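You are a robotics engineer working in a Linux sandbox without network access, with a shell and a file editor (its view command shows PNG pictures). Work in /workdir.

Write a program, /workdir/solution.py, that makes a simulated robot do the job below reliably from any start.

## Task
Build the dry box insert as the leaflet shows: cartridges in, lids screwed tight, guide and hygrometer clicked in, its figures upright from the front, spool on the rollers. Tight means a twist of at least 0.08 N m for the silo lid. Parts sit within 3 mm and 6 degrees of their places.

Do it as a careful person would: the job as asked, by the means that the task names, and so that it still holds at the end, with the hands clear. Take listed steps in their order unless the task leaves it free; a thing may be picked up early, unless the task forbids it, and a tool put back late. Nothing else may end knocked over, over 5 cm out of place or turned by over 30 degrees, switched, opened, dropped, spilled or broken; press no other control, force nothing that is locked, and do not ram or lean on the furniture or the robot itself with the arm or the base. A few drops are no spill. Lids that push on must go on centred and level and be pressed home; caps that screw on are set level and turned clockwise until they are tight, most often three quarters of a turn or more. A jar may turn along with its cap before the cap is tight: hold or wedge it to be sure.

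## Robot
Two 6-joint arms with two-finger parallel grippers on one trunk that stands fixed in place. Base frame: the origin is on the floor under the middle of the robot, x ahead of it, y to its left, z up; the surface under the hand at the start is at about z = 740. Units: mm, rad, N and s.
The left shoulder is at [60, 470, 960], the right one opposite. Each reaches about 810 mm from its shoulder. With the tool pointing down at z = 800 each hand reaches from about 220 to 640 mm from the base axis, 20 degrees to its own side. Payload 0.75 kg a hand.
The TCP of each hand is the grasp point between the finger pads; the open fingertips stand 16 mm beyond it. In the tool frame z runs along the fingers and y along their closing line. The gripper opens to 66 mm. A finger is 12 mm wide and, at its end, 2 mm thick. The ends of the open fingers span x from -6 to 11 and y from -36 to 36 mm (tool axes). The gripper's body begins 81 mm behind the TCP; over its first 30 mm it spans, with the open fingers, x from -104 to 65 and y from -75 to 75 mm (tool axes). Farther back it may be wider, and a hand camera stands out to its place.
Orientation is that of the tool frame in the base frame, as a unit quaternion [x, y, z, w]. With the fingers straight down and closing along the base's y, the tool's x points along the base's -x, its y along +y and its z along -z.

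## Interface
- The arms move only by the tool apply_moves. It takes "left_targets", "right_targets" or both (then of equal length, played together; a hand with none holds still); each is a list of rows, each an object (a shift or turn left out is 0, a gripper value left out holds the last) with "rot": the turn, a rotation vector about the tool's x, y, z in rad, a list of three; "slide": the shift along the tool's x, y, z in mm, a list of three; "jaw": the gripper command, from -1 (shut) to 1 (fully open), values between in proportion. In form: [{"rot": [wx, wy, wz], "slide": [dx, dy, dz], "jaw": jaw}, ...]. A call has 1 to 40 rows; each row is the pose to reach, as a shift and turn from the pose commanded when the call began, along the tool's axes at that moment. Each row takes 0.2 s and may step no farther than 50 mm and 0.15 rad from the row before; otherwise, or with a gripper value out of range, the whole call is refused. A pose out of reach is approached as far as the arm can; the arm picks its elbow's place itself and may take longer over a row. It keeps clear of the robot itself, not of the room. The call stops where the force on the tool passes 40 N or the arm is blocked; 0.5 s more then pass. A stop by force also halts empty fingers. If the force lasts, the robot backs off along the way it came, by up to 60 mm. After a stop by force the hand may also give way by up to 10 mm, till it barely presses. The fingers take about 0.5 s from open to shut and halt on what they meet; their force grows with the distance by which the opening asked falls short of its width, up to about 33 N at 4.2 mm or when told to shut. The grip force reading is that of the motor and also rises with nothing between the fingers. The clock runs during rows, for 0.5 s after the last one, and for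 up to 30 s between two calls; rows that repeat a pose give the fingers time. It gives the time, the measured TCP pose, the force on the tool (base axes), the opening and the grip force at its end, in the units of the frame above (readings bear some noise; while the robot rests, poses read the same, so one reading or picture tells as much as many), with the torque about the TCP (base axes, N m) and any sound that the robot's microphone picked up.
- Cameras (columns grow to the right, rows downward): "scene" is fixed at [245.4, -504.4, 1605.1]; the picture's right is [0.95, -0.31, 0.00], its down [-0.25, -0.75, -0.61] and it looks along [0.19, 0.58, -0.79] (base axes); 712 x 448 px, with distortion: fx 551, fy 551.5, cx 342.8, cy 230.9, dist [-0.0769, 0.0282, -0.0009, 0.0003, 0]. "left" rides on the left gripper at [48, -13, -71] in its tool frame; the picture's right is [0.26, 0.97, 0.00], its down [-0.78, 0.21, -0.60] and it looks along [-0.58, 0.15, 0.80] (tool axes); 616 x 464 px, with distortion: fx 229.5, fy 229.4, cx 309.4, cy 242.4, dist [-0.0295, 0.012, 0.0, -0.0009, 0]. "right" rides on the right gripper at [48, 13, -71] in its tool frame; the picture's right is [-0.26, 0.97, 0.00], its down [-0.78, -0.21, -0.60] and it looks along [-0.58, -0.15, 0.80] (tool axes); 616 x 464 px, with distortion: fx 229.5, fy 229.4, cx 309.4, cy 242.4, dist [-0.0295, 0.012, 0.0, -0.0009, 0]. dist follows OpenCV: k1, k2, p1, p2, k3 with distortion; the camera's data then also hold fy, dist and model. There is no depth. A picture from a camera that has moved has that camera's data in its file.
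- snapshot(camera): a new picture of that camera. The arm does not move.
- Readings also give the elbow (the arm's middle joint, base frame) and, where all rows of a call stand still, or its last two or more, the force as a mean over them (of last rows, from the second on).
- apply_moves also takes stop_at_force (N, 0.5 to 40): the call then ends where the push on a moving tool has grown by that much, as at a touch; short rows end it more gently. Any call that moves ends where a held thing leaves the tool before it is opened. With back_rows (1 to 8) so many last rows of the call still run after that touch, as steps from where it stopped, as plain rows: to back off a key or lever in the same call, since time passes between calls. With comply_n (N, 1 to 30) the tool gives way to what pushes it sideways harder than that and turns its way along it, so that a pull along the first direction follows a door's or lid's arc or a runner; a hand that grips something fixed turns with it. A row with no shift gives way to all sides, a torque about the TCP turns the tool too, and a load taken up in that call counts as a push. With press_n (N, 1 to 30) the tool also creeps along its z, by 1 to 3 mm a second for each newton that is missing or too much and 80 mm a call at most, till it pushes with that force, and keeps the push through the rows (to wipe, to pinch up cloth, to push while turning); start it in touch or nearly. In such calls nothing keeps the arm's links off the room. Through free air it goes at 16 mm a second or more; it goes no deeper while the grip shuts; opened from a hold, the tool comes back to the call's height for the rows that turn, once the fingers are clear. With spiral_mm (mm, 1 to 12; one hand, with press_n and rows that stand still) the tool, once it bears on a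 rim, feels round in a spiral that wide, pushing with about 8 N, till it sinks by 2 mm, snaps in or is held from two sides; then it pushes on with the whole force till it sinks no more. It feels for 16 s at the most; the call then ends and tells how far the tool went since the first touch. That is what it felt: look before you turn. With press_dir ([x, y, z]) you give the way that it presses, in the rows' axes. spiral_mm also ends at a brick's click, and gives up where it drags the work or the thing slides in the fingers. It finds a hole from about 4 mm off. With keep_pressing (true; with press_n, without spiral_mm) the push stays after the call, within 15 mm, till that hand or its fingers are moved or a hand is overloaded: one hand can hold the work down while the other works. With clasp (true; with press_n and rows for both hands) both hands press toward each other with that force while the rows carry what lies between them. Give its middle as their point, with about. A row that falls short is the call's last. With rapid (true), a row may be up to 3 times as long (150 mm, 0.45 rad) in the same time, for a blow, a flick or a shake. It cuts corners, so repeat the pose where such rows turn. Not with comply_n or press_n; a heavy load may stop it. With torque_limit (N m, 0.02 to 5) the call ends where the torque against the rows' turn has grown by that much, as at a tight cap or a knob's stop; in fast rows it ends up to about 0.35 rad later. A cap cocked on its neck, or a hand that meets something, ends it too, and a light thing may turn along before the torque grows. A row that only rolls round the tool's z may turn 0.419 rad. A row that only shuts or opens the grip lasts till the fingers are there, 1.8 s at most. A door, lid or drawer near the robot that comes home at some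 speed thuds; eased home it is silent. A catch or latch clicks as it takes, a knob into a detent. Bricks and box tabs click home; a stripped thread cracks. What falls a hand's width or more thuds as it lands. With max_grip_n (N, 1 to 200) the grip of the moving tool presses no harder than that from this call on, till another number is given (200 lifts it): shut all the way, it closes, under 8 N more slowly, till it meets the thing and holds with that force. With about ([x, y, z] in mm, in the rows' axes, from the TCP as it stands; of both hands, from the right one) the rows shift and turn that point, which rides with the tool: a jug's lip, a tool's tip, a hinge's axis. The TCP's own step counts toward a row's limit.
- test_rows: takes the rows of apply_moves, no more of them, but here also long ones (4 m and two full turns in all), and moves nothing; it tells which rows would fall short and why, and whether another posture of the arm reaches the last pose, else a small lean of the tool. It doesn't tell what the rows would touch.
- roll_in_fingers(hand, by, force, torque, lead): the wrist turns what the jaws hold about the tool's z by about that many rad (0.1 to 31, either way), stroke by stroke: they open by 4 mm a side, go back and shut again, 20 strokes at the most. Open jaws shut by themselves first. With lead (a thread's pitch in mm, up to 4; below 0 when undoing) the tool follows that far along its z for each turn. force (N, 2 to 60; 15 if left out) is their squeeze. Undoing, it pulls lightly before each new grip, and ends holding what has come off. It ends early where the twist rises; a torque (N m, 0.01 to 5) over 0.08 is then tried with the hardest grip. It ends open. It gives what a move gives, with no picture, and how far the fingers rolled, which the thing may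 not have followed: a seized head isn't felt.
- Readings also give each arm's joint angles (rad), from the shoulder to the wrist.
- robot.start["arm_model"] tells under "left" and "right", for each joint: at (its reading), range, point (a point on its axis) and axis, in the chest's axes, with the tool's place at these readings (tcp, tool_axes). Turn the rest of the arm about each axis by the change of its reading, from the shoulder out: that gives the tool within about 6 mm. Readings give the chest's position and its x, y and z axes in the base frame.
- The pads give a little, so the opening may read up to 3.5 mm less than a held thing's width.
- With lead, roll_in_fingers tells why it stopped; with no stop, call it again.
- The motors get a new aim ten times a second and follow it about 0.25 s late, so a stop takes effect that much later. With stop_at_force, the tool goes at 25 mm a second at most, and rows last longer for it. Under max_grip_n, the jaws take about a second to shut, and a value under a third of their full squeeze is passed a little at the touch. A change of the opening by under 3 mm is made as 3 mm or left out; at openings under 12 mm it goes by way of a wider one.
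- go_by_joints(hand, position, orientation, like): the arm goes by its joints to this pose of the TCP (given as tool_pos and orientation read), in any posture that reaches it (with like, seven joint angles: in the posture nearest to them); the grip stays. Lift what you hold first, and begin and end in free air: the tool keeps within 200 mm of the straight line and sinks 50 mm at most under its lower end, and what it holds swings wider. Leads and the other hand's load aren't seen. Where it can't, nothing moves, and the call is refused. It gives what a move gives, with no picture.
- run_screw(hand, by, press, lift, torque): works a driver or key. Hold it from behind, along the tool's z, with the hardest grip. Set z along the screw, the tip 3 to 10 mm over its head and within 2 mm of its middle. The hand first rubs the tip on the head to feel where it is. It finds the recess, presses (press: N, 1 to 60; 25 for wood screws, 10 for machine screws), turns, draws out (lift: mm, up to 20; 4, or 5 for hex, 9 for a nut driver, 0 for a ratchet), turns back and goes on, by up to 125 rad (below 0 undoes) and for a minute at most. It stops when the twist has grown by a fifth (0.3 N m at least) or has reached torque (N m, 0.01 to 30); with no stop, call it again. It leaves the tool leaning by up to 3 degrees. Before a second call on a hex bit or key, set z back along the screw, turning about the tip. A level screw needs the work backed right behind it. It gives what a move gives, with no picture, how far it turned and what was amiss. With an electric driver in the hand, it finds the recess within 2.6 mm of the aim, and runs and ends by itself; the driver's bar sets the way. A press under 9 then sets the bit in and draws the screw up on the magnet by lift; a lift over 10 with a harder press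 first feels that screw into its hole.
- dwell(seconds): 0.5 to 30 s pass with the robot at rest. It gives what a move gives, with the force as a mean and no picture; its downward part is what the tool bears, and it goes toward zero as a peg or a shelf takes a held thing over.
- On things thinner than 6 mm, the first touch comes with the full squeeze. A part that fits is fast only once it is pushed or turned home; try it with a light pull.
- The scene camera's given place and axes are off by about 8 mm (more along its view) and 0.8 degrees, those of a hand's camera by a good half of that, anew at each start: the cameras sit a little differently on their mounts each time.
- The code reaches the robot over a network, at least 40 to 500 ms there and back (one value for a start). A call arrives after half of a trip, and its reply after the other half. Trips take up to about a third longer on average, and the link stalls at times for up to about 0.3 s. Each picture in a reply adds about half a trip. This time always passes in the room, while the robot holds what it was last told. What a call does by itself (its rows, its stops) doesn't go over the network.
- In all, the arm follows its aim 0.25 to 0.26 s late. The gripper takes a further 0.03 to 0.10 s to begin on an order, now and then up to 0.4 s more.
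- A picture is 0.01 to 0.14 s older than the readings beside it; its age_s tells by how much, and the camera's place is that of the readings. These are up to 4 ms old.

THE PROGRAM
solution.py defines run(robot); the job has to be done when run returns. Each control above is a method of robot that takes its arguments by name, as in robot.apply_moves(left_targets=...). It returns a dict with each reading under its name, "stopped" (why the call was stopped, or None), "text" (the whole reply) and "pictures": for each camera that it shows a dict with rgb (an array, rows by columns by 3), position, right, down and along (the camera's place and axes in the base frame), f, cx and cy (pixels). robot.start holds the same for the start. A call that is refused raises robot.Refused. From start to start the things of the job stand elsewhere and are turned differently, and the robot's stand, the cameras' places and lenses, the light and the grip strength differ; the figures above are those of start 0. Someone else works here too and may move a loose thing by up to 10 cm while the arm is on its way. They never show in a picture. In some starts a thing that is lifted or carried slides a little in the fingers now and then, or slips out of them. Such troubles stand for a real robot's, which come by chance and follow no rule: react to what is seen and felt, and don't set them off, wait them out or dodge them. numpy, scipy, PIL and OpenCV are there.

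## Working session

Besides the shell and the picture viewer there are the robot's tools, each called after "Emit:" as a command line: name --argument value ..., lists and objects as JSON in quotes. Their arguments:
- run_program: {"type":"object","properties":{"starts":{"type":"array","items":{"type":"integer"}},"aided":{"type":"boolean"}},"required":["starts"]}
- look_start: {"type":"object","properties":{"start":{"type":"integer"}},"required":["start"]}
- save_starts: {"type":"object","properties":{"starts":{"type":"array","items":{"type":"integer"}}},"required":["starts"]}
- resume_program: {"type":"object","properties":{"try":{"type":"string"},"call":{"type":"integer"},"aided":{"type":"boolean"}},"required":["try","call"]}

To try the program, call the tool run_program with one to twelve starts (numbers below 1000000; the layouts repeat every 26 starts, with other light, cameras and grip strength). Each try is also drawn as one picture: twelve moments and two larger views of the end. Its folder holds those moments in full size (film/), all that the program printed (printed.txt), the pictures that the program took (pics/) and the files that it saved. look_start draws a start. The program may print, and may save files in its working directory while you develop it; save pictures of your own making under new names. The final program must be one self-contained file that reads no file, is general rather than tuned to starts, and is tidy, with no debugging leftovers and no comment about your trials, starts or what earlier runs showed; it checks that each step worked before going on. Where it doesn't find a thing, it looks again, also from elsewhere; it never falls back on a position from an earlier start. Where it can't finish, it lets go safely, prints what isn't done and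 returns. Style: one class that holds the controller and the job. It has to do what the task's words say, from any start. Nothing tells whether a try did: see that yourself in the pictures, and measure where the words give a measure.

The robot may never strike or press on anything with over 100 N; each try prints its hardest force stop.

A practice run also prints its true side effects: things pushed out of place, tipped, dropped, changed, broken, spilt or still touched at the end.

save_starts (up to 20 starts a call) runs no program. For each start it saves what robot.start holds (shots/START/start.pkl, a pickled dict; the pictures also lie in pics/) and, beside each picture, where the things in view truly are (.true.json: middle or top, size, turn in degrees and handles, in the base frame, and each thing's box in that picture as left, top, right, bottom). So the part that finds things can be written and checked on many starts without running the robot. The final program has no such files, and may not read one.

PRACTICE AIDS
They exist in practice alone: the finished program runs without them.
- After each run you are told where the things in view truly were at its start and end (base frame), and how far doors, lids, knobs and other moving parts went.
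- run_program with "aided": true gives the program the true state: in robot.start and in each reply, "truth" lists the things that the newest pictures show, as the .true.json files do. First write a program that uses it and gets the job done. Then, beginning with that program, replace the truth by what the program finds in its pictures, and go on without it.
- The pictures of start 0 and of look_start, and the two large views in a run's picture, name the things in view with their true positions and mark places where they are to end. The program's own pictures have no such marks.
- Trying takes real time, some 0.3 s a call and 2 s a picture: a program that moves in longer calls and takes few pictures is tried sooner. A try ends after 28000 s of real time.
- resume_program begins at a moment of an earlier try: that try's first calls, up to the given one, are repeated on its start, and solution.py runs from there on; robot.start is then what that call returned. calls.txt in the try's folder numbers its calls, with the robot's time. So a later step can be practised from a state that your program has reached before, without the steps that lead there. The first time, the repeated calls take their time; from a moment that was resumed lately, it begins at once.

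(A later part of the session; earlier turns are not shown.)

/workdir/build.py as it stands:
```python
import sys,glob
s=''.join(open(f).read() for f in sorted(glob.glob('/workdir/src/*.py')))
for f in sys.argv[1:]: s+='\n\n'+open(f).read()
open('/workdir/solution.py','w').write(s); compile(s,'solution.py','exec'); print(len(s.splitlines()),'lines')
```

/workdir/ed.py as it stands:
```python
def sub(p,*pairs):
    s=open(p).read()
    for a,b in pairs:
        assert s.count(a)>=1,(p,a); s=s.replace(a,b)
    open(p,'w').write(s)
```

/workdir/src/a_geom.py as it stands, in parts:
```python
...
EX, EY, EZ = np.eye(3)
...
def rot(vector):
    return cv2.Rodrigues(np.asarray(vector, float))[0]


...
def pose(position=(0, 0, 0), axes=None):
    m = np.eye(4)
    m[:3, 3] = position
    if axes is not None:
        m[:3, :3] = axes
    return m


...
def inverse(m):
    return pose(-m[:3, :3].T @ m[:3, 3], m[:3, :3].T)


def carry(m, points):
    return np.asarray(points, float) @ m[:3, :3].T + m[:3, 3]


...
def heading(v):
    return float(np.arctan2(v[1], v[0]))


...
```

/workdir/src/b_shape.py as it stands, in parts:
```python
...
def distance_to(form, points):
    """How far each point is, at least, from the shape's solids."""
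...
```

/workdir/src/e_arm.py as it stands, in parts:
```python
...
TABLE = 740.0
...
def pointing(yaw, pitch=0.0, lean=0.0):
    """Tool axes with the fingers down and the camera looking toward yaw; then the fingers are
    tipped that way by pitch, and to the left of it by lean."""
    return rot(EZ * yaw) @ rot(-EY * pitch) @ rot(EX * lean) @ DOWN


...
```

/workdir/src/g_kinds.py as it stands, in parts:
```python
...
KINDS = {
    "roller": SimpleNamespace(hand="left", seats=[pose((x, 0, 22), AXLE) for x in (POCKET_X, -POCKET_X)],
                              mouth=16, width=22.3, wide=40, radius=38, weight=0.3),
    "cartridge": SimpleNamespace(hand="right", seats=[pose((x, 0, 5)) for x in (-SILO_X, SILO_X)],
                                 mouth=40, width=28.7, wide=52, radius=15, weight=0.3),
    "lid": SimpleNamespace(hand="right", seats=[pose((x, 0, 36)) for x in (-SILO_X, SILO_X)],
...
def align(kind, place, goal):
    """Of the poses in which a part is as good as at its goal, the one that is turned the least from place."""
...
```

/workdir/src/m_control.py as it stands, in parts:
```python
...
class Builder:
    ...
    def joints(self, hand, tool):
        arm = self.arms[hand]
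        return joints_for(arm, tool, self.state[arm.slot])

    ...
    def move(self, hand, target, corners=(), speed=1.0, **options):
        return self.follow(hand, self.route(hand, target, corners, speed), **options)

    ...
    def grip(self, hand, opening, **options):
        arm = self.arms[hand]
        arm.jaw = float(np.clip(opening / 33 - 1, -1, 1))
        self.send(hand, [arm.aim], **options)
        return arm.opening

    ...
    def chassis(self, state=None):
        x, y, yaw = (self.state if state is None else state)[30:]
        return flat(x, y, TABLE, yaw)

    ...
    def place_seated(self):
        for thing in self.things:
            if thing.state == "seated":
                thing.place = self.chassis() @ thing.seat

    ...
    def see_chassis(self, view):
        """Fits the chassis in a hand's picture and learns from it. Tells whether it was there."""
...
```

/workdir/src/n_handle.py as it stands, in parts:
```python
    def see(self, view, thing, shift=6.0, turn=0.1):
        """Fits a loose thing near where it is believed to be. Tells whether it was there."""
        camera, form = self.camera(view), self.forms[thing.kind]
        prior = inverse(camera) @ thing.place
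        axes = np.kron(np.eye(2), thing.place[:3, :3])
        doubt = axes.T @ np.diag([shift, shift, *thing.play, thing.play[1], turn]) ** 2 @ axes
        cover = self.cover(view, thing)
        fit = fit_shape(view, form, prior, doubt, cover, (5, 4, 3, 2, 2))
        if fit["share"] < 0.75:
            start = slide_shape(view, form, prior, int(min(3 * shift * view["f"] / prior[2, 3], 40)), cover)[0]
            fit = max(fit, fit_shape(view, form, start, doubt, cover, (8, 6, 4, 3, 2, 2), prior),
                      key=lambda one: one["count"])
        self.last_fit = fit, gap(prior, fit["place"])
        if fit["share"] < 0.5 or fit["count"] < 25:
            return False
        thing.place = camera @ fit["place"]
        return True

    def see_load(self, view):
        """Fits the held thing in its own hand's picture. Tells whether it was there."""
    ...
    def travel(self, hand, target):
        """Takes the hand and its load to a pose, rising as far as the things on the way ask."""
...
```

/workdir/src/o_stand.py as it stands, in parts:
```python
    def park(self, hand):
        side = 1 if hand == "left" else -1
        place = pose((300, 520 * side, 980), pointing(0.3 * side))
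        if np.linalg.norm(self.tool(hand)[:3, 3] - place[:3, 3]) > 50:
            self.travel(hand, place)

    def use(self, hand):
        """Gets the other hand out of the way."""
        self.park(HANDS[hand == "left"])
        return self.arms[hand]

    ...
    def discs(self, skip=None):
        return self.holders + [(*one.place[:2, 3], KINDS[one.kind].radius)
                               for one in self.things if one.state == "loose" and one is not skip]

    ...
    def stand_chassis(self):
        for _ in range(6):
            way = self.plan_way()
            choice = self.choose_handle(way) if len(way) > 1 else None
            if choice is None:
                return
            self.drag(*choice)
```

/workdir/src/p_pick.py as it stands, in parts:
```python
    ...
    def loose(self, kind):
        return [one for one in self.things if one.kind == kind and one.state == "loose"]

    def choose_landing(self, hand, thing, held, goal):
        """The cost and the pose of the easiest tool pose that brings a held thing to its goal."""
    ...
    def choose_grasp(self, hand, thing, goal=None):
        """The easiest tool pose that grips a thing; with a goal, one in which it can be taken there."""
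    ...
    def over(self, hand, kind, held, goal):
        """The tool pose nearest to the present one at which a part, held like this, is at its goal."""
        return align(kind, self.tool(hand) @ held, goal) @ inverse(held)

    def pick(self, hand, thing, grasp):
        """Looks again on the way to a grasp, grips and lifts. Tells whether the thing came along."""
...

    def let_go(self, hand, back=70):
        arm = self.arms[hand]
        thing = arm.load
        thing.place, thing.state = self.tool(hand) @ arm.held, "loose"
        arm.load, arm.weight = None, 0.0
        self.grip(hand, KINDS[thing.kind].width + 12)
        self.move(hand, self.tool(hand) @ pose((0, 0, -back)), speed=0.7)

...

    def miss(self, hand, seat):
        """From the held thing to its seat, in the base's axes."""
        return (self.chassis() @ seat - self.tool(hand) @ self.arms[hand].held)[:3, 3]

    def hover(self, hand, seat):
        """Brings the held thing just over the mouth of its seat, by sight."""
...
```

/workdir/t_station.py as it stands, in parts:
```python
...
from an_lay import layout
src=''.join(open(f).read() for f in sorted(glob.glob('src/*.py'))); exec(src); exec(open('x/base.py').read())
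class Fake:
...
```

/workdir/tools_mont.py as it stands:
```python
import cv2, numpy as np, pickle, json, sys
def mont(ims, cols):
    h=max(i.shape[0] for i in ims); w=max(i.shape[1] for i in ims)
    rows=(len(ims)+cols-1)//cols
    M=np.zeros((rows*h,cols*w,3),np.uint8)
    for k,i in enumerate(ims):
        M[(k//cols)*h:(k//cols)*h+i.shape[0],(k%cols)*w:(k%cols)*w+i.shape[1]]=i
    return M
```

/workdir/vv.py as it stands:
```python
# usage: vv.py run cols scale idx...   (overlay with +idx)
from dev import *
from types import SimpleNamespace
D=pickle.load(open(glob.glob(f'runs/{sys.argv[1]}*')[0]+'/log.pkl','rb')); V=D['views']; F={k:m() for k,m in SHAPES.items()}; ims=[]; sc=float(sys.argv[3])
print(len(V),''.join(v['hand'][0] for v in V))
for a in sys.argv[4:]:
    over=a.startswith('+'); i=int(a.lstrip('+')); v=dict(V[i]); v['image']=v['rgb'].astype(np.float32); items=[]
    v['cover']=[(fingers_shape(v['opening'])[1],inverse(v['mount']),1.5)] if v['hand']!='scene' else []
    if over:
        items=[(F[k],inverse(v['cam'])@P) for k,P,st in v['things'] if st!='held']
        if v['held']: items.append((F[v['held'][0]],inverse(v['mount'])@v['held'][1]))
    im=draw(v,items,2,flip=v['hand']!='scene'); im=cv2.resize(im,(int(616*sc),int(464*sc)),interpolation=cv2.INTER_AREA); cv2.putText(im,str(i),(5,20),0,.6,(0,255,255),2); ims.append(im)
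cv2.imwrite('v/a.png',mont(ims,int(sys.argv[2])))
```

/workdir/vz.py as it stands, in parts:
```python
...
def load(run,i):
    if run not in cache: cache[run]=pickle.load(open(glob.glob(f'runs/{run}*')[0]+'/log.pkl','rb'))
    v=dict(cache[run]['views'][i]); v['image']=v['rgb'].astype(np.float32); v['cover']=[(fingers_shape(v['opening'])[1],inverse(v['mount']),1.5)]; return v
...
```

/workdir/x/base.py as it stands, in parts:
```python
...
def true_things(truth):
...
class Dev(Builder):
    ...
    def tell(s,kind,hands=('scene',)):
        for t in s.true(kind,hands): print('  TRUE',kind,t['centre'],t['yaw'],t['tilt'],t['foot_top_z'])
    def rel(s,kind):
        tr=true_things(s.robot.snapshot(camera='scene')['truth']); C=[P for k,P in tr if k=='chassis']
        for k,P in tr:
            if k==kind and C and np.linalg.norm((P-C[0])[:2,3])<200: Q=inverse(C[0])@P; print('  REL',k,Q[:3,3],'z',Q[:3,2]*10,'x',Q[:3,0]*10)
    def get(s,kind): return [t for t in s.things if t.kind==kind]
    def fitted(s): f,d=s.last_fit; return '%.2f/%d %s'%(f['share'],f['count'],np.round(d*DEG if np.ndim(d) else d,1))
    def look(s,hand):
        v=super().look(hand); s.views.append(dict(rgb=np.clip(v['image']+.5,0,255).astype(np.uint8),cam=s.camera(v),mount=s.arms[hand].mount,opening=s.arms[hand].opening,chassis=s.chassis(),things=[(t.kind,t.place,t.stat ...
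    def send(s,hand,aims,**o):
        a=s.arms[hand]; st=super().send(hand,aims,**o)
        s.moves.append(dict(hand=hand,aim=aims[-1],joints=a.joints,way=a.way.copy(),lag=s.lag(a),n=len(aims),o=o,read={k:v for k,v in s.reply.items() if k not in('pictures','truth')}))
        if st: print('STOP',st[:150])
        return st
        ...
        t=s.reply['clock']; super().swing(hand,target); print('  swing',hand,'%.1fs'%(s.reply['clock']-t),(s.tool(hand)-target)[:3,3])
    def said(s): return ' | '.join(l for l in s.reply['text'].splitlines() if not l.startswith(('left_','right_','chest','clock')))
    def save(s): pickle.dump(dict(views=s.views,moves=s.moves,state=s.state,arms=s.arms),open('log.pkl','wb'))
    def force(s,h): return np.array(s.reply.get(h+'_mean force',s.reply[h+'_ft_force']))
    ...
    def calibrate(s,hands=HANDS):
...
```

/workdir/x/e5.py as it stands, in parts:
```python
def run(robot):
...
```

```bash
cd /workdir; grep -v "^ look\|^  z" runs/013_start7/printed.txt | sed 's/right joints allow.*//' | cut -c1-260 | head -75; head -30 runs/013_start1/printed.txt | grep -v "^ look" | cut -c1-200
```

```text
  swing left 0.8s [-0.   0.4  0. ]
  swing right 0.8s [0. 0. 0.]
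left mount True [ 3.  -1.6 11.3 -0.2  0.3 -0.3]
right mount True [1.6 1.1 2.7 0.3 0.  0.5]
chassis [379.  -17.5 -29.2]
  TRUE chassis [351.0, -31.0, 762.0] -29.0 0 [740.0, 785.0]
cartridge picked False 52.2 0.00/0 [-0. -0.  0.  0. -0.  0.] view 15
cartridge picked False 52.2 0.01/1 [-1.2 -0.8  0.   0.  -0.   0. ] view 16
lid picked True 45.5 0.73/85 [ 0.4 -1.2  1.5  0.1 -0.  -0. ] view 19
   load True 0.81/88 [ 0.  -0.7 -0.5  0.4  0.  -0. ] chassis True 0.80/259 0.5 miss [  1.5  -0.6 -56.2]
   load True 0.81/88 [-0.   0.1 -0.   0.1  0.2  0. ] chassis True 0.80/233 1.8 miss [  0.3   1.3 -29.6]
  REL lid [-96.3   1.9  41. ] z [ 0.  0. 10.] x [ 3.9 -9.2  0. ]
roll 1.1150001783861025
clock: 168.6
left_tool_pos: [302.5, 525.9, 979.4]
left_orientation: [-0.119, 0.993, 0.024, 0.006]
left_ft_force: [-0.9, -0.4, 0.0]
left_mean force: [-0.12, -0.26, 0.16]
left_wrist_torque: [-0.01, -0.03, 0.02]
left_opening: 57.4
left_gripper_force: 0.1
left_joint angles: [-0.188, -0.335, 0.0, 2.189, -0.049, 1.272, 0.065]
left_elbow: [17.9, 462.0, 1263.0]
right_tool_pos: [294.4, 34.3, 770.6]
right_orientation: [0.829, 0.559, -0.023, -0.01]
right_ft_force: [1.4, 4.1, 0.6]
right_mean force: [2.04, 4.49, 0.88]
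right_wrist_torque: [-0.2, 0.02, 0.05]
right_opening: 65.9
right_gripper_force: 0.0
right_joint angles: [1.121, 0.981, 0.0, 0.956, 0.042, 1.236, 3.06]
right_elbow: [182.8, -216.1, 1078.2]
chest position: [-0.2, 0.1, 960.0]
chest axes: [[1.0, 0.0, 0.0], [0.0, 1.0, 0.0], [0.0, 0.0, 1.0]]
fingers rolled: 2.077
strokes: 5
  REL lid [-98.9   0.5  40. ] z [ 0.  0. 10.] x [-9.9  1.4  0. ]
  TRUE chassis [352.0, -30.0, 762.0] -29.0 0 [740.0, 785.0]
  seen True 0.83/98 [ 0.2  0.8  5.6 -1.1 -0.1 -0.1] [-98.8   0.8  41.6]
  swing right 1.2s [-0.2 -0.2 -1.4]
lid fetched True 45.9 0.80/98 [ 0.8  1.2  1.4 -0.1  0.1  0. ] view 25
lid picked True 45.9 0.79/92 [-0.1 -0.1 -0.5 -0.   0.   0. ] view 29
   load True 0.84/80 [ 0.   0.3 -0.   0.7  0.3 -0. ] chassis True 0.65/96 3.8 miss [  1.2   4.  -52.3]
   load True 0.78/76 [ 0.1 -0.1  0.1 -0.1 -0.2 -0. ] chassis True 0.62/86 0.6 miss [  1.    0.2 -28.5]
  REL lid [-98.9   0.5  40. ] z [ 0.  0. 10.] x [-9.9  1.4  0. ]
  REL lid [98.   2.1 44. ] z [ 0.  0. 10.] x [5.7 8.2 0. ]
roll -1.5619997294133918
 stroke 0.09899987017616486 [-0.1 -0.7 -4.5] [-8.  -9.4  7.3] [0.34, 0.18, 0.03] 
  REL lid [-99.8  -0.   40. ] z [ 0.  0. 10.] x [-9.9  1.4  0. ]
  REL lid [99.   0.4 40. ] z [ 0.  0. 10.] x [ 7.8 -6.3  0. ]
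 stroke 1.769999484506812 [-1.7 -1.4 -3.4] [0.8 1.1 9.2] [-0.21, 0.52, 0.0] 
  REL lid [-98.4  -0.4  40. ] z [ 0.  0. 10.] x [-9.9  1.4  0. ]
  REL lid [99.4 -0.5 39. ] z [ 0.  0. 10.] x [-7.1 -7.1  0. ]
 stroke 2.601999644241356 [-2.1 -1.1 -2.5] [ 0.6 -0.2  9.7] [-0.15, 0.78, 0.04] 
  REL lid [-98.4  -0.4  40. ] z [ 0.  0. 10.] x [-9.9  1.4  0. ]
  REL lid [99.4 -0.5 39. ] z [ 0.  0. 10.] x [-10.    0.3   0. ]
 stroke 2.741999627549491 [-2.1 -1.1 -2.4] [0.4 0.1 9.4] [-0.05, 0.73, 0.02] 
  REL lid [-98.4  -0.4  40. ] z [ 0.  0. 10.] x [-9.9  1.4  0. ]
  REL lid [99.4 -0.5 38. ] z [ 0.  0. 10.] x [-9.8  1.7  0. ]
  REL lid [-98.4  -0.4  40. ] z [ 0.  0. 10.] x [-9.9  1.4  0. ]
  REL lid [99.   0.4 38. ] z [ 0.  0. 10.] x [-9.8  1.7  0. ]
  TRUE chassis [353.0, -29.0, 762.0] -29.0 0 [740.0, 785.0]
  seen True 0.85/99 [-0.1  1.4  4.6  0.7  0.4 -0. ] [98.9  1.4 40.6]
  swing right 1.1s [ 0.5 -0.2 -0.5]
hygrometer fetched True 39.2 0.87/124 [-0.6  0.   0.7 -0.1  0.2  0.1] view 35
Traceback (most recent call last):
  File "solution.py", line 1220, in run
    b.set_down(h,b.free_spot(h,t))
    ~~~~~~~~~~^^^^^^^^^^^^^^^^^^^^
  File "solution.py", line 1111, in set_down
    self.travel(hand, pose(25 * EZ) @ tool)
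left mount True [ 0.6  1.9  2.1 -0.1  0.1  0. ]
right mount True [ 0.2 -3.9  9.8 -0.1  0.1 -0.1]
chassis [384.1 -22.2 -37.6]
  TRUE chassis [356.0, -31.0, 762.0] -37.0 0 [740.0, 785.0]
cartridge picked True 28.3 0.88/80 [0.5 0.2 1.2 0.  0.  0. ] view 16
   load True 0.83/60 [ 0.2 -0.1 -1.5  0.5  0.   0. ] chassis True 0.76/322 0.7 miss [  1.3   0.3 -74. ]
   load True 0.79/57 [ 0.1 -0.   0.2  0.1 -0.  -0. ] chassis True 0.72/260 1.2 miss [  0.9   0.2 -46.4]
  z 33 miss [  0.6   0.4 -30.7] F [-0.6  1.8  2.2] right joints allow a turn about the tool's z of: [1.571, -4.363]
  z 3 miss [ 0.8  0.6 -1.9] F [0.4 2.1 2.6] right joints allow a turn about the tool's z of: [1.571, -4.363]
  z -3 miss [ 0.6  0.4 -1.5] F [-2.9 -6.4 10.2] right joints allow a turn about the tool's z of: [1.571, -4.363]
  seen True 0.88/46 [-1.5 -0.4  2.6 -0.1  0.9  0. ] [-100.5   -0.4    7.6]
cartridge picked True 28.3 0.92/84 [ 0.  -0.4  1.9  0.1  0.  -0. ] view 22
   load True 0.86/63 [ 0.7 -0.6  1.2  0.1 -0.  -0. ] chassis True 0.77/199 2.7 miss [ -0.9   2.4 -75.7]
   load True 0.79/58 [ 0.   0.1 -0.2  0.  -0.1 -0. ] chassis True 0.60/135 0.8 miss [ -1.2  -0.8 -47. ]
  z 33 miss [ -0.7   0.7 -32.6] F [ 0.  -0.6  2.3] right joints allow a turn about the tool's z of: [4.363, -1.745]
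  z 3 miss [-0.6  0.4 -5.4] F [ 3.   2.1 10.3] right joints allow a turn about the tool's z of: [4.363, -1.745]
  z -3 miss [-0.9  0.1 -5.3] F [-1.4 -3.9 14.1] right joints allow a turn about the tool's z of: [4.363, -1.745]
  seen True 0.87/45 [ 0.8 -0.7  3.3 -0.5 -0.7  0. ] [99.8 -0.7  8.3]
lid picked False 65.9 0.00/0 [ 0.  0.  0. -0. -0.  0.] view 27
lid picked False 65.9 0.00/0 [ 0.  0.  0.  0. -0.  0.] view 28
```

```bash
cd /workdir; grep -n -B4 -A3 roll_in runs/013_start7/calls.txt | cut -c1-250; python3 - <<'EOF'
from dev import *
for run in('013_start7','013_start1'):
  D=pickle.load(open(f'runs/{run}/log.pkl','rb'))
  for i,m in enumerate(D['moves']):
    r=m['read']; ex=[l for l in r['text'].splitlines() if not l.startswith(('left_','right_','chest','clock','left joints','right joints'))]
    if ex or (run[-1]=='7' and 140<r['clock']<175): print(run,i,r['clock'],r[m['hand']+'_tool_pos'],r[m['hand']+'_opening'],r[m['hand']+'_joint angles'],ex)
EOF
```

```text
58-58 103.9 s snapshot
59-59 105.4 s apply_moves
60-60 106.8 s apply_moves
61-61 106.9 s snapshot
62:62 168.6 s roll_in_fingers
63-63 168.7 s snapshot
64-64 168.9 s snapshot
65-65 169.9 s apply_moves
013_start7 36 169.9 [294.5, 34.2, 770.4] 58.1 [1.121, 0.981, 0.0, 0.956, 0.042, 1.236, 3.06] []
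013_start7 37 171.7 [299.4, 37.5, 845.6] 58.1 [1.115, 0.894, 0.0, 0.866, 0.044, 1.403, 3.06] []
013_start1 62 171.8 [461.5, -290.3, 847.4] 53.4 [0.387, 0.237, 0.0, 2.218, 1.166, 0.08, -1.243] ["right hand out of reach, approached as far as the arm can: row 6 (row 6: the arm can't take that pose from this posture; short by 10.0 mm and 0.087 rad)"]
```

View /workdir/runs/013_start7/film.png

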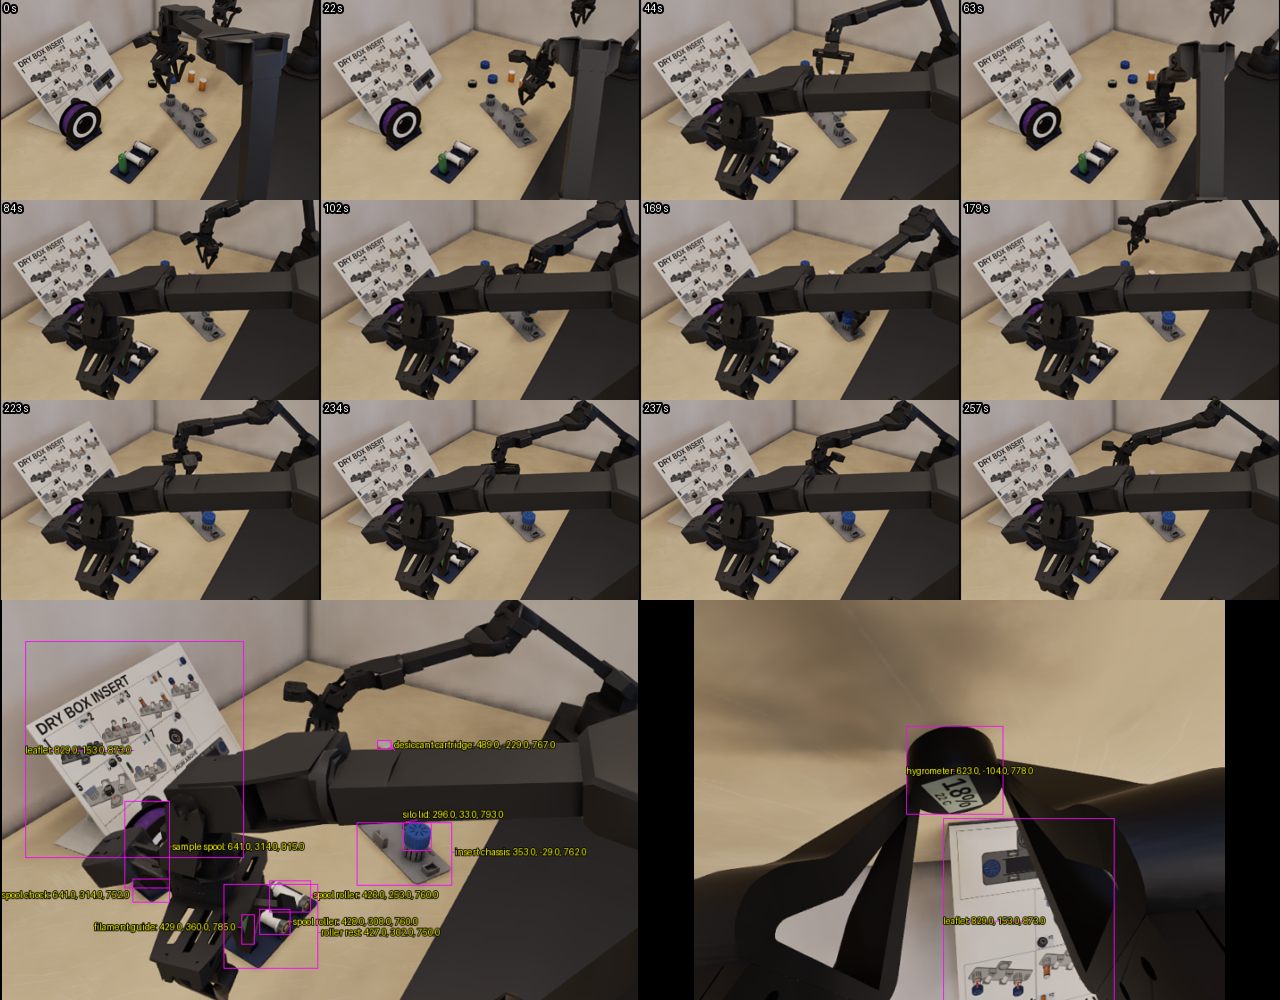

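```bash
cd /workdir; python3 vv.py 013_start1 3 0.75 +30 +32 +34 +36 +37 +38
```

```text
39 lllllrrrrrrrrrrrrrrrrrrrrrrrrrrrrrrrrrl
```

View /workdir/v/a.png

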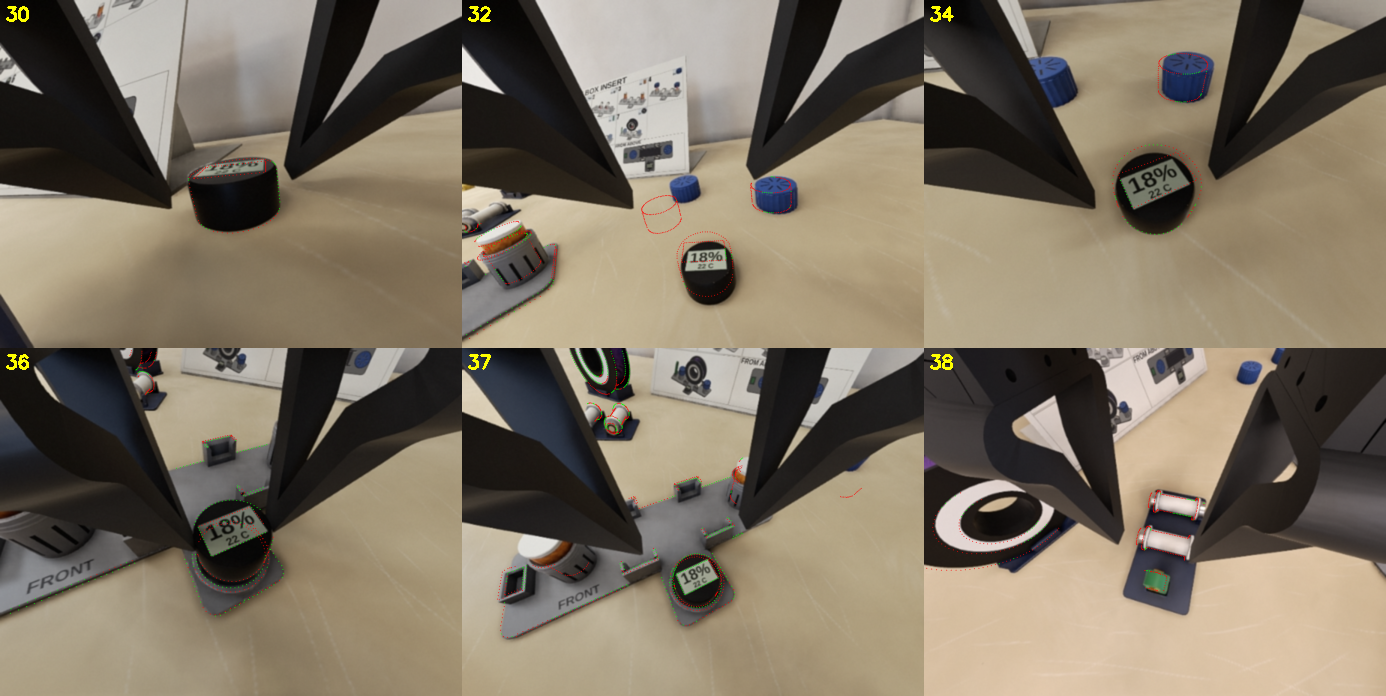

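```bash
cd /workdir; python3 - <<'EOF'
from ed import sub
s=open('src/p_pick.py').read()
a=s.index('    def let_go'); b=s.index('    def miss')
s=s[:a]+'''    def let_go(self, hand):
        arm = self.arms[hand]
        thing = arm.load
        thing.place, thing.state = self.tool(hand) @ arm.held, "loose"
        arm.load, arm.weight = None, 0.0
        self.grip(hand, KINDS[thing.kind].width + 14)
        away = -self.tool(hand)[:3, 2] if thing.kind == "spool" else EZ
        self.move(hand, pose(70 * away) @ self.tool(hand), speed=0.7)

    def free_spots(self, hand, thing):
        """Places on the table, the best first, where the hand can take a thing from straight above."""
        spots = np.mgrid[260:640:15.0, -600:600:15.0, TABLE:TABLE + 1].reshape(3, -1).T
        gaps = np.min([np.hypot(*(spots[:, :2] - (x, y)).T) - radius for x, y, radius in self.discs(thing)]
                      + [distance_to(self.forms["chassis"], carry(inverse(self.chassis()), spots))], 0)
        shoulder = self.arms[hand].points[1]
        cost = (np.linalg.norm(spots - thing.place[:3, 3], axis=1) + 10 * np.maximum(80 - gaps, 0)
                + 30 * np.maximum(np.hypot(*(spots - shoulder)[:, :2].T) - 565, 0))
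        return [pose(spot, rot(EZ * (heading(spot - shoulder) - heading(thing.place[:3, 3] - shoulder))) @ thing.place[:3, :3])
                for spot in spots[np.argsort(cost)[:40]]]

    def set_down(self, hand):
        arm = self.arms[hand]
        thing = arm.load
        for goal in self.free_spots(hand, thing):
            tool = self.choose_landing(hand, thing, arm.held, goal)[1]
            if tool is not None:
                self.travel(hand, pose(25 * EZ) @ tool)
                self.see_load(self.look(hand))
                self.move(hand, self.over(hand, thing.kind, arm.held, pose(-EZ) @ goal), speed=0.5, push=5.0)
                break
        self.let_go(hand)
        thing.place = align(thing.kind, thing.place, goal)

'''+s[b:]
open('src/p_pick.py','w').write(s)
sub('src/n_handle.py',('''        if fit["share"] < 0.5 or fit["count"] < 25:
            return False
        thing.place''','''        if fit["share"] < 0.5 or fit["count"] < 18:
            return False
        thing.place'''))
sub('x/base.py',("'chest','clock')))","'chest','clock','left joints','right joints')))"),
("    def get(s,kind)","""    def refind(s,kind,hand):
        tr=[P for c in('scene',hand) for k,P in true_things(s.robot.snapshot(camera=c)['truth']) if k==kind]
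        for t in s.loose(kind):
            if min(np.linalg.norm((P-t.place)[:3,3]) for P in tr)>15:
                new=[P for P in tr if min(np.linalg.norm((P-o.place)[:3,3]) for o in s.get(kind))>15]
                if new: print('MOVED',kind,t.place[:3,3],new[0][:3,3]); t.place=new[0]
    def take(s,kind,seat):
        h=KINDS[kind].hand; a=s.use(h)
        for _ in range(5):
            opts=[(s.choose_grasp(h,t),t) for t in s.loose(kind)]
            g,t=max([o for o in opts if o[0] is not None],key=lambda o:-o[0][2,2])
            fetch=h=='right' and g[2,2]>-.999
            ok=s.pick(h,t,g if fetch else s.choose_grasp(h,t,s.chassis()@seat)); print(kind,'fetched' if fetch else 'picked',ok,a.opening,s.fitted(),'view',len(s.views)-1)
            if not ok: s.refind(kind,h)
            elif fetch: s.set_down(h)
            else: return t
    def get(s,kind)"""))
EOF
cat > x/e6.py <<'EOF'
def run(robot):
    b=Dev(robot); b.calibrate()
    try:
        b.stand_chassis(); print('chassis',b.state[30:]*[1,1,57.3]); b.tell('chassis'); nl=0
        for kind,seat in [b.steps[i] for i in (3,5,6,7)]:
            h=KINDS[kind].hand; a=b.use(h); spec=KINDS[kind]; t=b.take(kind,seat)
            if not t: continue
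            b.hover(h,seat)
            for z in (spec.mouth-7,3):
                b.move(h,b.over(h,kind,a.held,pose(z*EZ)@b.chassis()@seat),speed=.5,free=False); print('  z',z,'miss',b.miss(h,seat),'F',b.force(h),b.said())
                if b.miss(h,seat)[2]<-z-4: break
            if kind in('hygrometer','guide'):
                for push in(8,15,22,30):
                    b.send(h,[a.aim]*6,press_n=push); print('  push',push,'miss',b.miss(h,seat),'F',b.force(h),b.said()); b.rel(kind)
                    if 'click' in b.reply['text']: break
            if kind=='lid':
                b.rel('lid'); print('roll',a.joints[5]); tot=0
                for k in range(6):
                    n=int((2.8-a.joints[5])/.1); r0=a.joints[5]
                    st=b.send(h,[a.aim+[0,0,0,0,0,.1*i] for i in range(1,min(n,39)+1)],press_n=8,torque_limit=.1); tot+=a.joints[5]-r0
                    print(' stroke',tot,a.joints[5],b.miss(h,seat),b.force(h),b.reply[h+'_wrist_torque'],b.said()); b.rel('lid'); b.tell('chassis')
                    if st: break
                    if a.joints[5]>2:
                        z=b.tool(h); b.grip(h,60); G=pose((b.chassis()@seat)[:3,3]*[1,1,0]+EZ*z[2,3],pointing(heading(-z[:3,0])+4.0)); b.move(h,G); b.move(h,G,free=False); print(' regrip',a.joints[5],(b.tool(h)-G)[:3,3],b.grip(h,0))
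                for k in range(8):
                    r0=a.joints[5]; b.send(h,[a.aim+[0,0,0,0,0,.03]]*4,press_n=8); print(' step %.3f'%(a.joints[5]-r0),b.force(h),b.reply[h+'_wrist_torque'][2],b.said()); b.rel('lid'); b.tell('chassis')
                    if abs(b.reply[h+'_wrist_torque'][2])>.45: break
            b.let_go(h); t.state='seated'; t.seat=seat; b.place_seated()
            v=b.look(h); b.see_chassis(v); t.play=(5,.1); ok=b.see(v,t); print('  seen',ok,b.fitted(),(inverse(b.chassis())@t.place)[:3,3]); b.place_seated()
        b.park('left')
        for k in('cartridge','lid','hygrometer','guide'): b.rel(k)
    finally: b.save()
EOF
python3 build.py x/base.py x/e6.py
```

```text
1261 lines
```

Emit:
run_program --starts '[1,7]' --aided true

```text
start 1: the program ran to its end; ended at 321 s after 191 calls; force stops 0; side effects: none; picture: runs/014_start1/film.png
truly, at the start (base frame, mm): insert chassis middle [468.0, -37.0, 762.0], turned 22.0 degrees; spool roller middle [516.0, 236.0, 760.0], turned 26.0 degrees; spool roller middle [540.0, 186.0, 760.0], turned 26.0 degrees; desiccant cartridge middle [500.0, -205.0, 767.0], turned -91.0 degrees; desiccant cartridge middle [525.0, -304.0, 767.0], turned -123.0 degrees; sample spool middle [673.0, 336.0, 815.0], turned -94.0 degrees; silo lid middle [561.0, -199.0, 754.0], turned 100.0 degrees; silo lid middle [600.0, -334.0, 754.0], turned 61.0 degrees; hygrometer middle [715.0, -229.0, 750.0], turned -83.0 degrees; filament guide middle [494.0, 283.0, 785.0], turned -64.0 degrees; roller rest middle [519.0, 230.0, 750.0], turned -64.0 degrees
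truly, at the end (base frame, mm): insert chassis middle [363.0, -23.0, 762.0], turned -36.0 degrees; spool roller middle [516.0, 236.0, 760.0], turned 26.0 degrees; spool roller middle [540.0, 187.0, 760.0], turned 26.0 degrees; desiccant cartridge middle [525.0, -304.0, 767.0], turned -123.0 degrees; sample spool middle [673.0, 336.0, 815.0], turned -94.0 degrees; silo lid middle [474.0, -70.0, 790.0], turned -96.0 degrees; silo lid middle [600.0, -334.0, 754.0], turned 61.0 degrees; hygrometer middle [354.0, -67.0, 756.0], turned -33.0 degrees; filament guide middle [275.0, 73.0, 786.0], turned -36.0 degrees; roller rest middle [518.0, 231.0, 750.0], turned -64.0 degrees
chassis [362.0, -24.0, 762.0] -35.0 0 [740.0, 785.0]
 step 0.025 [-5.  -5.   9.9] 0.35 
  REL lid [98.9  0.2 36. ] z [ 0.  0. 10.] x [ 5.  -8.7  0. ]
  TRUE chassis [362.0, -23.0, 762.0] -36.0 0 [740.0, 785.0]
  seen True 0.85/99 [-0.8 14.   1.3 -0.7 -0.7 -0. ] [98.2 14.  37.3]
  swing right 1.4s [0.4 0.5 2.2]
hygrometer fetched True 39.3 0.76/108 [ 0.3 -0.4  1.1  0.1 -0.  -0.3] view 27
  swing right 2.5s [ 2.5 -0.9  1.8]
hygrometer picked True 39.5 0.75/106 [ 0.  -0.1  1.4 -0.2 -0.1 -0. ] view 31
   load True 0.58/70 [ 0.3  0.4  0.3 -0.1  0.   0.2] chassis False 0.50/100 69.7 miss [  0.5  -1.  -43.8]
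   load True 0.67/79 [ 0.4  1.6 -1.6  1.8  0.9  0.5] chassis False 0.16/24 40.0 miss [ -1.1   1.7 -12.2]
  z 1 miss [-3.6 -0.8 -5.6] F [-4.4 -7.5  8.7] 
  push 8 miss [-3.7 -1.  -5.6] F [-3.1 -6.   9.3] 
  REL hygrometer [ -1.5 -77.7  12. ] z [ 0.  0. 10.] x [10.  -0.3  0. ]
  push 15 miss [-4.2 -1.7 -5.4] F [-4.8 -8.  16. ] 
  REL hygrometer [ -1.2 -76.3  12. ] z [ 0.  0. 10.] x [10.  -0.3  0. ]
  push 22 miss [-5.2 -3.3 -5.1] F [-5.4 -9.1 22. ] 
  REL hygrometer [ -1.  -74.9  12. ] z [ 0.  0. 10.] x [10.  -0.2  0. ]
  push 30 miss [-8.7 -6.  -1.8] F [ -6.3 -11.1  27.5] 
  REL hygrometer [ -0.4 -70.7   5. ] z [ 0.  0. 10.] x [10.  -0.3  0. ]
  seen True 0.77/106 [  2.1   8.5   1.2 -11.5   4.6   2.9] [  2.1 -59.5   5.2]
  swing right 1.4s [0.4 0.5 0.5]
guide picked True 18.8 0.83/57 [-0.2  0.3  0.2 -0.  -0.   0.5] view 37
   load True 0.79/42 [ 0.4 -0.   0.4 -0.1 -0.6 -0.2] chassis True 0.56/132 44.4 miss [  3.4   4.6 -46.2]
   load True 0.75/40 [-0.  -0.   0.4  0.  -0.1 -0.1] chassis True 0.58/129 7.4 miss [  0.1   0.5 -20.2]
  z 6 miss [ -0.4   0.2 -11.1] F [ 0.7 -1.8 16.6] 
  push 8 miss [ 0.  -0.2 -8.2] F [-1.3  0.8  9.2] 
  REL guide [-146.1   -1.1   11. ] z [ 0.  0. 10.] x [10.  0.  0.]
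  push 15 miss [-0.6 -0.  -1.5] F [-0.5 -0.  14.8] heard: snap
  REL guide [-145.9    0.3    5. ] z [ 0.  0. 10.] x [10.  0.  0.]
  push 22 miss [-0.9  0.3 -1.5] F [-0.8  1.5 22.2] 
  REL guide [-145.3   -0.5    5. ] z [ 0.  0. 10.] x [10.  0.  0.]
  push 30 miss [-1.3  0.9 -1.3] F [-1.8  3.8 31.2] 
  REL guide [-146.1   -1.1    5. ] z [ 0.  0. 10.] x [10.  0.  0.]
  seen True 0.87/61 [-2.2 -1.1  0.4 -1.2  1.8 -0.2] [-148.2   -1.1    4.4]
  swing left 1.3s [ 0.3 -0.2  0.2]
  REL lid [98.9  0.2 36. ] z [ 0.  0. 10.] x [ 5.  -8.7  0. ]
  REL hygrometer [  0.1 -67.9   6. ] z [ 0.  0. 10.] x [10.   0.5  0. ]
  REL guide [-146.1   -1.1    5. ] z [ 0.  0. 10.] x [10.  0.  0.]

start 7: the program ran to its end; ended at 297 s after 190 calls; force stops 0; side effects: none; picture: runs/014_start7/film.png
truly, at the start (base frame, mm): insert chassis middle [366.0, 13.0, 762.0], turned -30.0 degrees; spool roller middle [428.0, 308.0, 760.0], turned -2.0 degrees; spool roller middle [426.0, 253.0, 760.0], turned -2.0 degrees; desiccant cartridge middle [417.0, -193.0, 767.0], turned -106.0 degrees; desiccant cartridge middle [489.0, -229.0, 767.0], turned -76.0 degrees; sample spool middle [641.0, 314.0, 815.0], turned -98.0 degrees; silo lid middle [563.0, -184.0, 754.0], turned -64.0 degrees; silo lid middle [662.0, -282.0, 754.0], turned 139.0 degrees; hygrometer middle [623.0, -102.0, 750.0], turned 34.0 degrees; filament guide middle [429.0, 360.0, 785.0], turned -92.0 degrees; roller rest middle [427.0, 302.0, 750.0], turned -92.0 degrees; spool chock middle [641.0, 314.0, 752.0], turned -98.0 degrees
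truly, at the end (base frame, mm): insert chassis middle [358.0, -17.0, 762.0], turned -32.0 degrees; spool roller middle [427.0, 308.0, 760.0], turned -1.0 degrees; spool roller middle [426.0, 253.0, 760.0], turned -1.0 degrees; desiccant cartridge middle [489.0, -229.0, 767.0], turned -76.0 degrees; sample spool middle [641.0, 314.0, 815.0], turned -98.0 degrees; silo lid middle [472.0, -56.0, 790.0], turned -152.0 degrees; silo lid middle [662.0, -282.0, 754.0], turned 139.0 degrees; hygrometer middle [350.0, -66.0, 760.0], turned -32.0 degrees; filament guide middle [247.0, 52.0, 786.0], turned -27.0 degrees; roller rest middle [427.0, 302.0, 750.0], turned -91.0 degrees
0.] x [-4.7 -8.8  0. ]
  TRUE chassis [357.0, -18.0, 763.0] -32.0 0 [740.0, 785.0]
 step 0.030 [-5.3 -5.3 10.7] 0.12 
  REL lid [99.4 -0.5 36. ] z [ 0.  0. 10.] x [-5.  -8.7  0. ]
  TRUE chassis [357.0, -17.0, 763.0] -32.0 0 [740.0, 785.0]
  seen True 0.74/67 [ 0.1 10.3  2.5  0.3 -0.7  0.1] [99.1 10.3 38.5]
  swing right 1.1s [0.1 0.  0.5]
hygrometer fetched True 39.2 0.89/127 [-1.1 -0.2  0.9 -0.   0.1  0.1] view 27
hygrometer picked True 39.2 0.69/97 [-0.1  0.1  0.6 -0.2 -0.  -0.1] view 31
   load True 0.69/82 [ 0.4  0.4 -0.4  0.1  1.5  0.4] chassis False 0.16/31 53.2 miss [ -0.9  -1.7 -43.8]
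   load True 0.67/80 [-0.1  0.5 -0.5  0.7  0.2  0. ] chassis False 0.18/30 36.5 miss [ -1.4  -0.  -15. ]
  z 1 miss [-2.7 -2.7 -7.1] F [-3.3 -3.8  8.8] 
  push 8 miss [-3.1 -3.2 -7.1] F [-4.  -6.2  9.8] 
  REL hygrometer [  4.1 -80.1  12. ] z [ 0.  0. 10.] x [10.   0.3  0. ]
  push 15 miss [-4.4 -5.1 -6.7] F [-5.2 -7.8 15.6] 
  REL hygrometer [  3.9 -77.9  12. ] z [ 0.  0. 10.] x [10.   0.3  0. ]
  push 22 miss [-5.3 -5.8 -5.3] F [-6.  -9.2 21.4] 
  REL hygrometer [  3.3 -77.   10. ] z [ 0.  0. 10.] x [10.   0.2  0. ]
  push 30 miss [ -6.6 -11.8  -1.9] F [ -8.4 -11.2  27.3] 
  REL hygrometer [  0.7 -72.8   3. ] z [ 0.  0. 10.] x [10.   0.2  0. ]
  seen True 0.83/115 [ -0.4   9.7   3.2 -15.4  -1.6  -1.3] [ -0.4 -58.3   7.2]
  swing right 1.2s [-0.2 -0.4  0.4]
guide picked True 19.2 0.76/53 [-0.1  0.   0.1  0.1  0.1 -0.4] view 37
   load True 0.73/44 [-0.1  0.9  1.4  1.  -0.8 -1.4] chassis False 0.21/41 18.9 miss [ -0.7  -1.1 -49.1]
   load True 0.81/48 [-0.2  0.1  0.3  0.2  0.  -0.2] chassis False 0.19/41 18.1 miss [  1.   -0.8 -20.6]
  z 6 miss [  0.6   0.7 -14.2] F [-3.3  5.  17. ] 
  push 8 miss [  0.5   0.8 -14.2] F [-2.9  4.2 10. ] 
  REL guide [-146.  -23.   17.] z [ 0.  0. 10.] x [10.   0.7  0. ]
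  push 15 miss [  0.7   1.6 -13.9] F [-1.9  2.5 16.3] 
  REL guide [-145.5  -23.8   16. ] z [ 0.  0. 10.] x [10.   0.7  0. ]
  push 22 miss [  0.3   3.3 -13.6] F [-1.9  2.6 22.6] 
  REL guide [-145.   -24.7   16. ] z [ 0.  0. 10.] x [10.   0.9  0. ]
  push 30 miss [-1.3  3.3  1.3] F [-0.   0.7 23. ] 
  REL guide [-144.1  -24.1    5. ] z [ 0.  0. 10.] x [9.9 1.  0. ]
  seen True 0.67/58 [-4.6 -5.5  1.5  0.   0.7  1.8] [-150.6   -5.5    5.5]
  swing left 1.2s [0.2 0.1 0.4]
  REL lid [98.8  0.3 36. ] z [ 0.  0. 10.] x [-5.  -8.7  0. ]
  REL hygrometer [  0.7 -72.8   3. ] z [ 0.  0. 10.] x [10.  0.  0.]
  REL guide [-149.2  -27.3    5. ] z [ 0.  0. 10.] x [10.   0.9  0. ]
```

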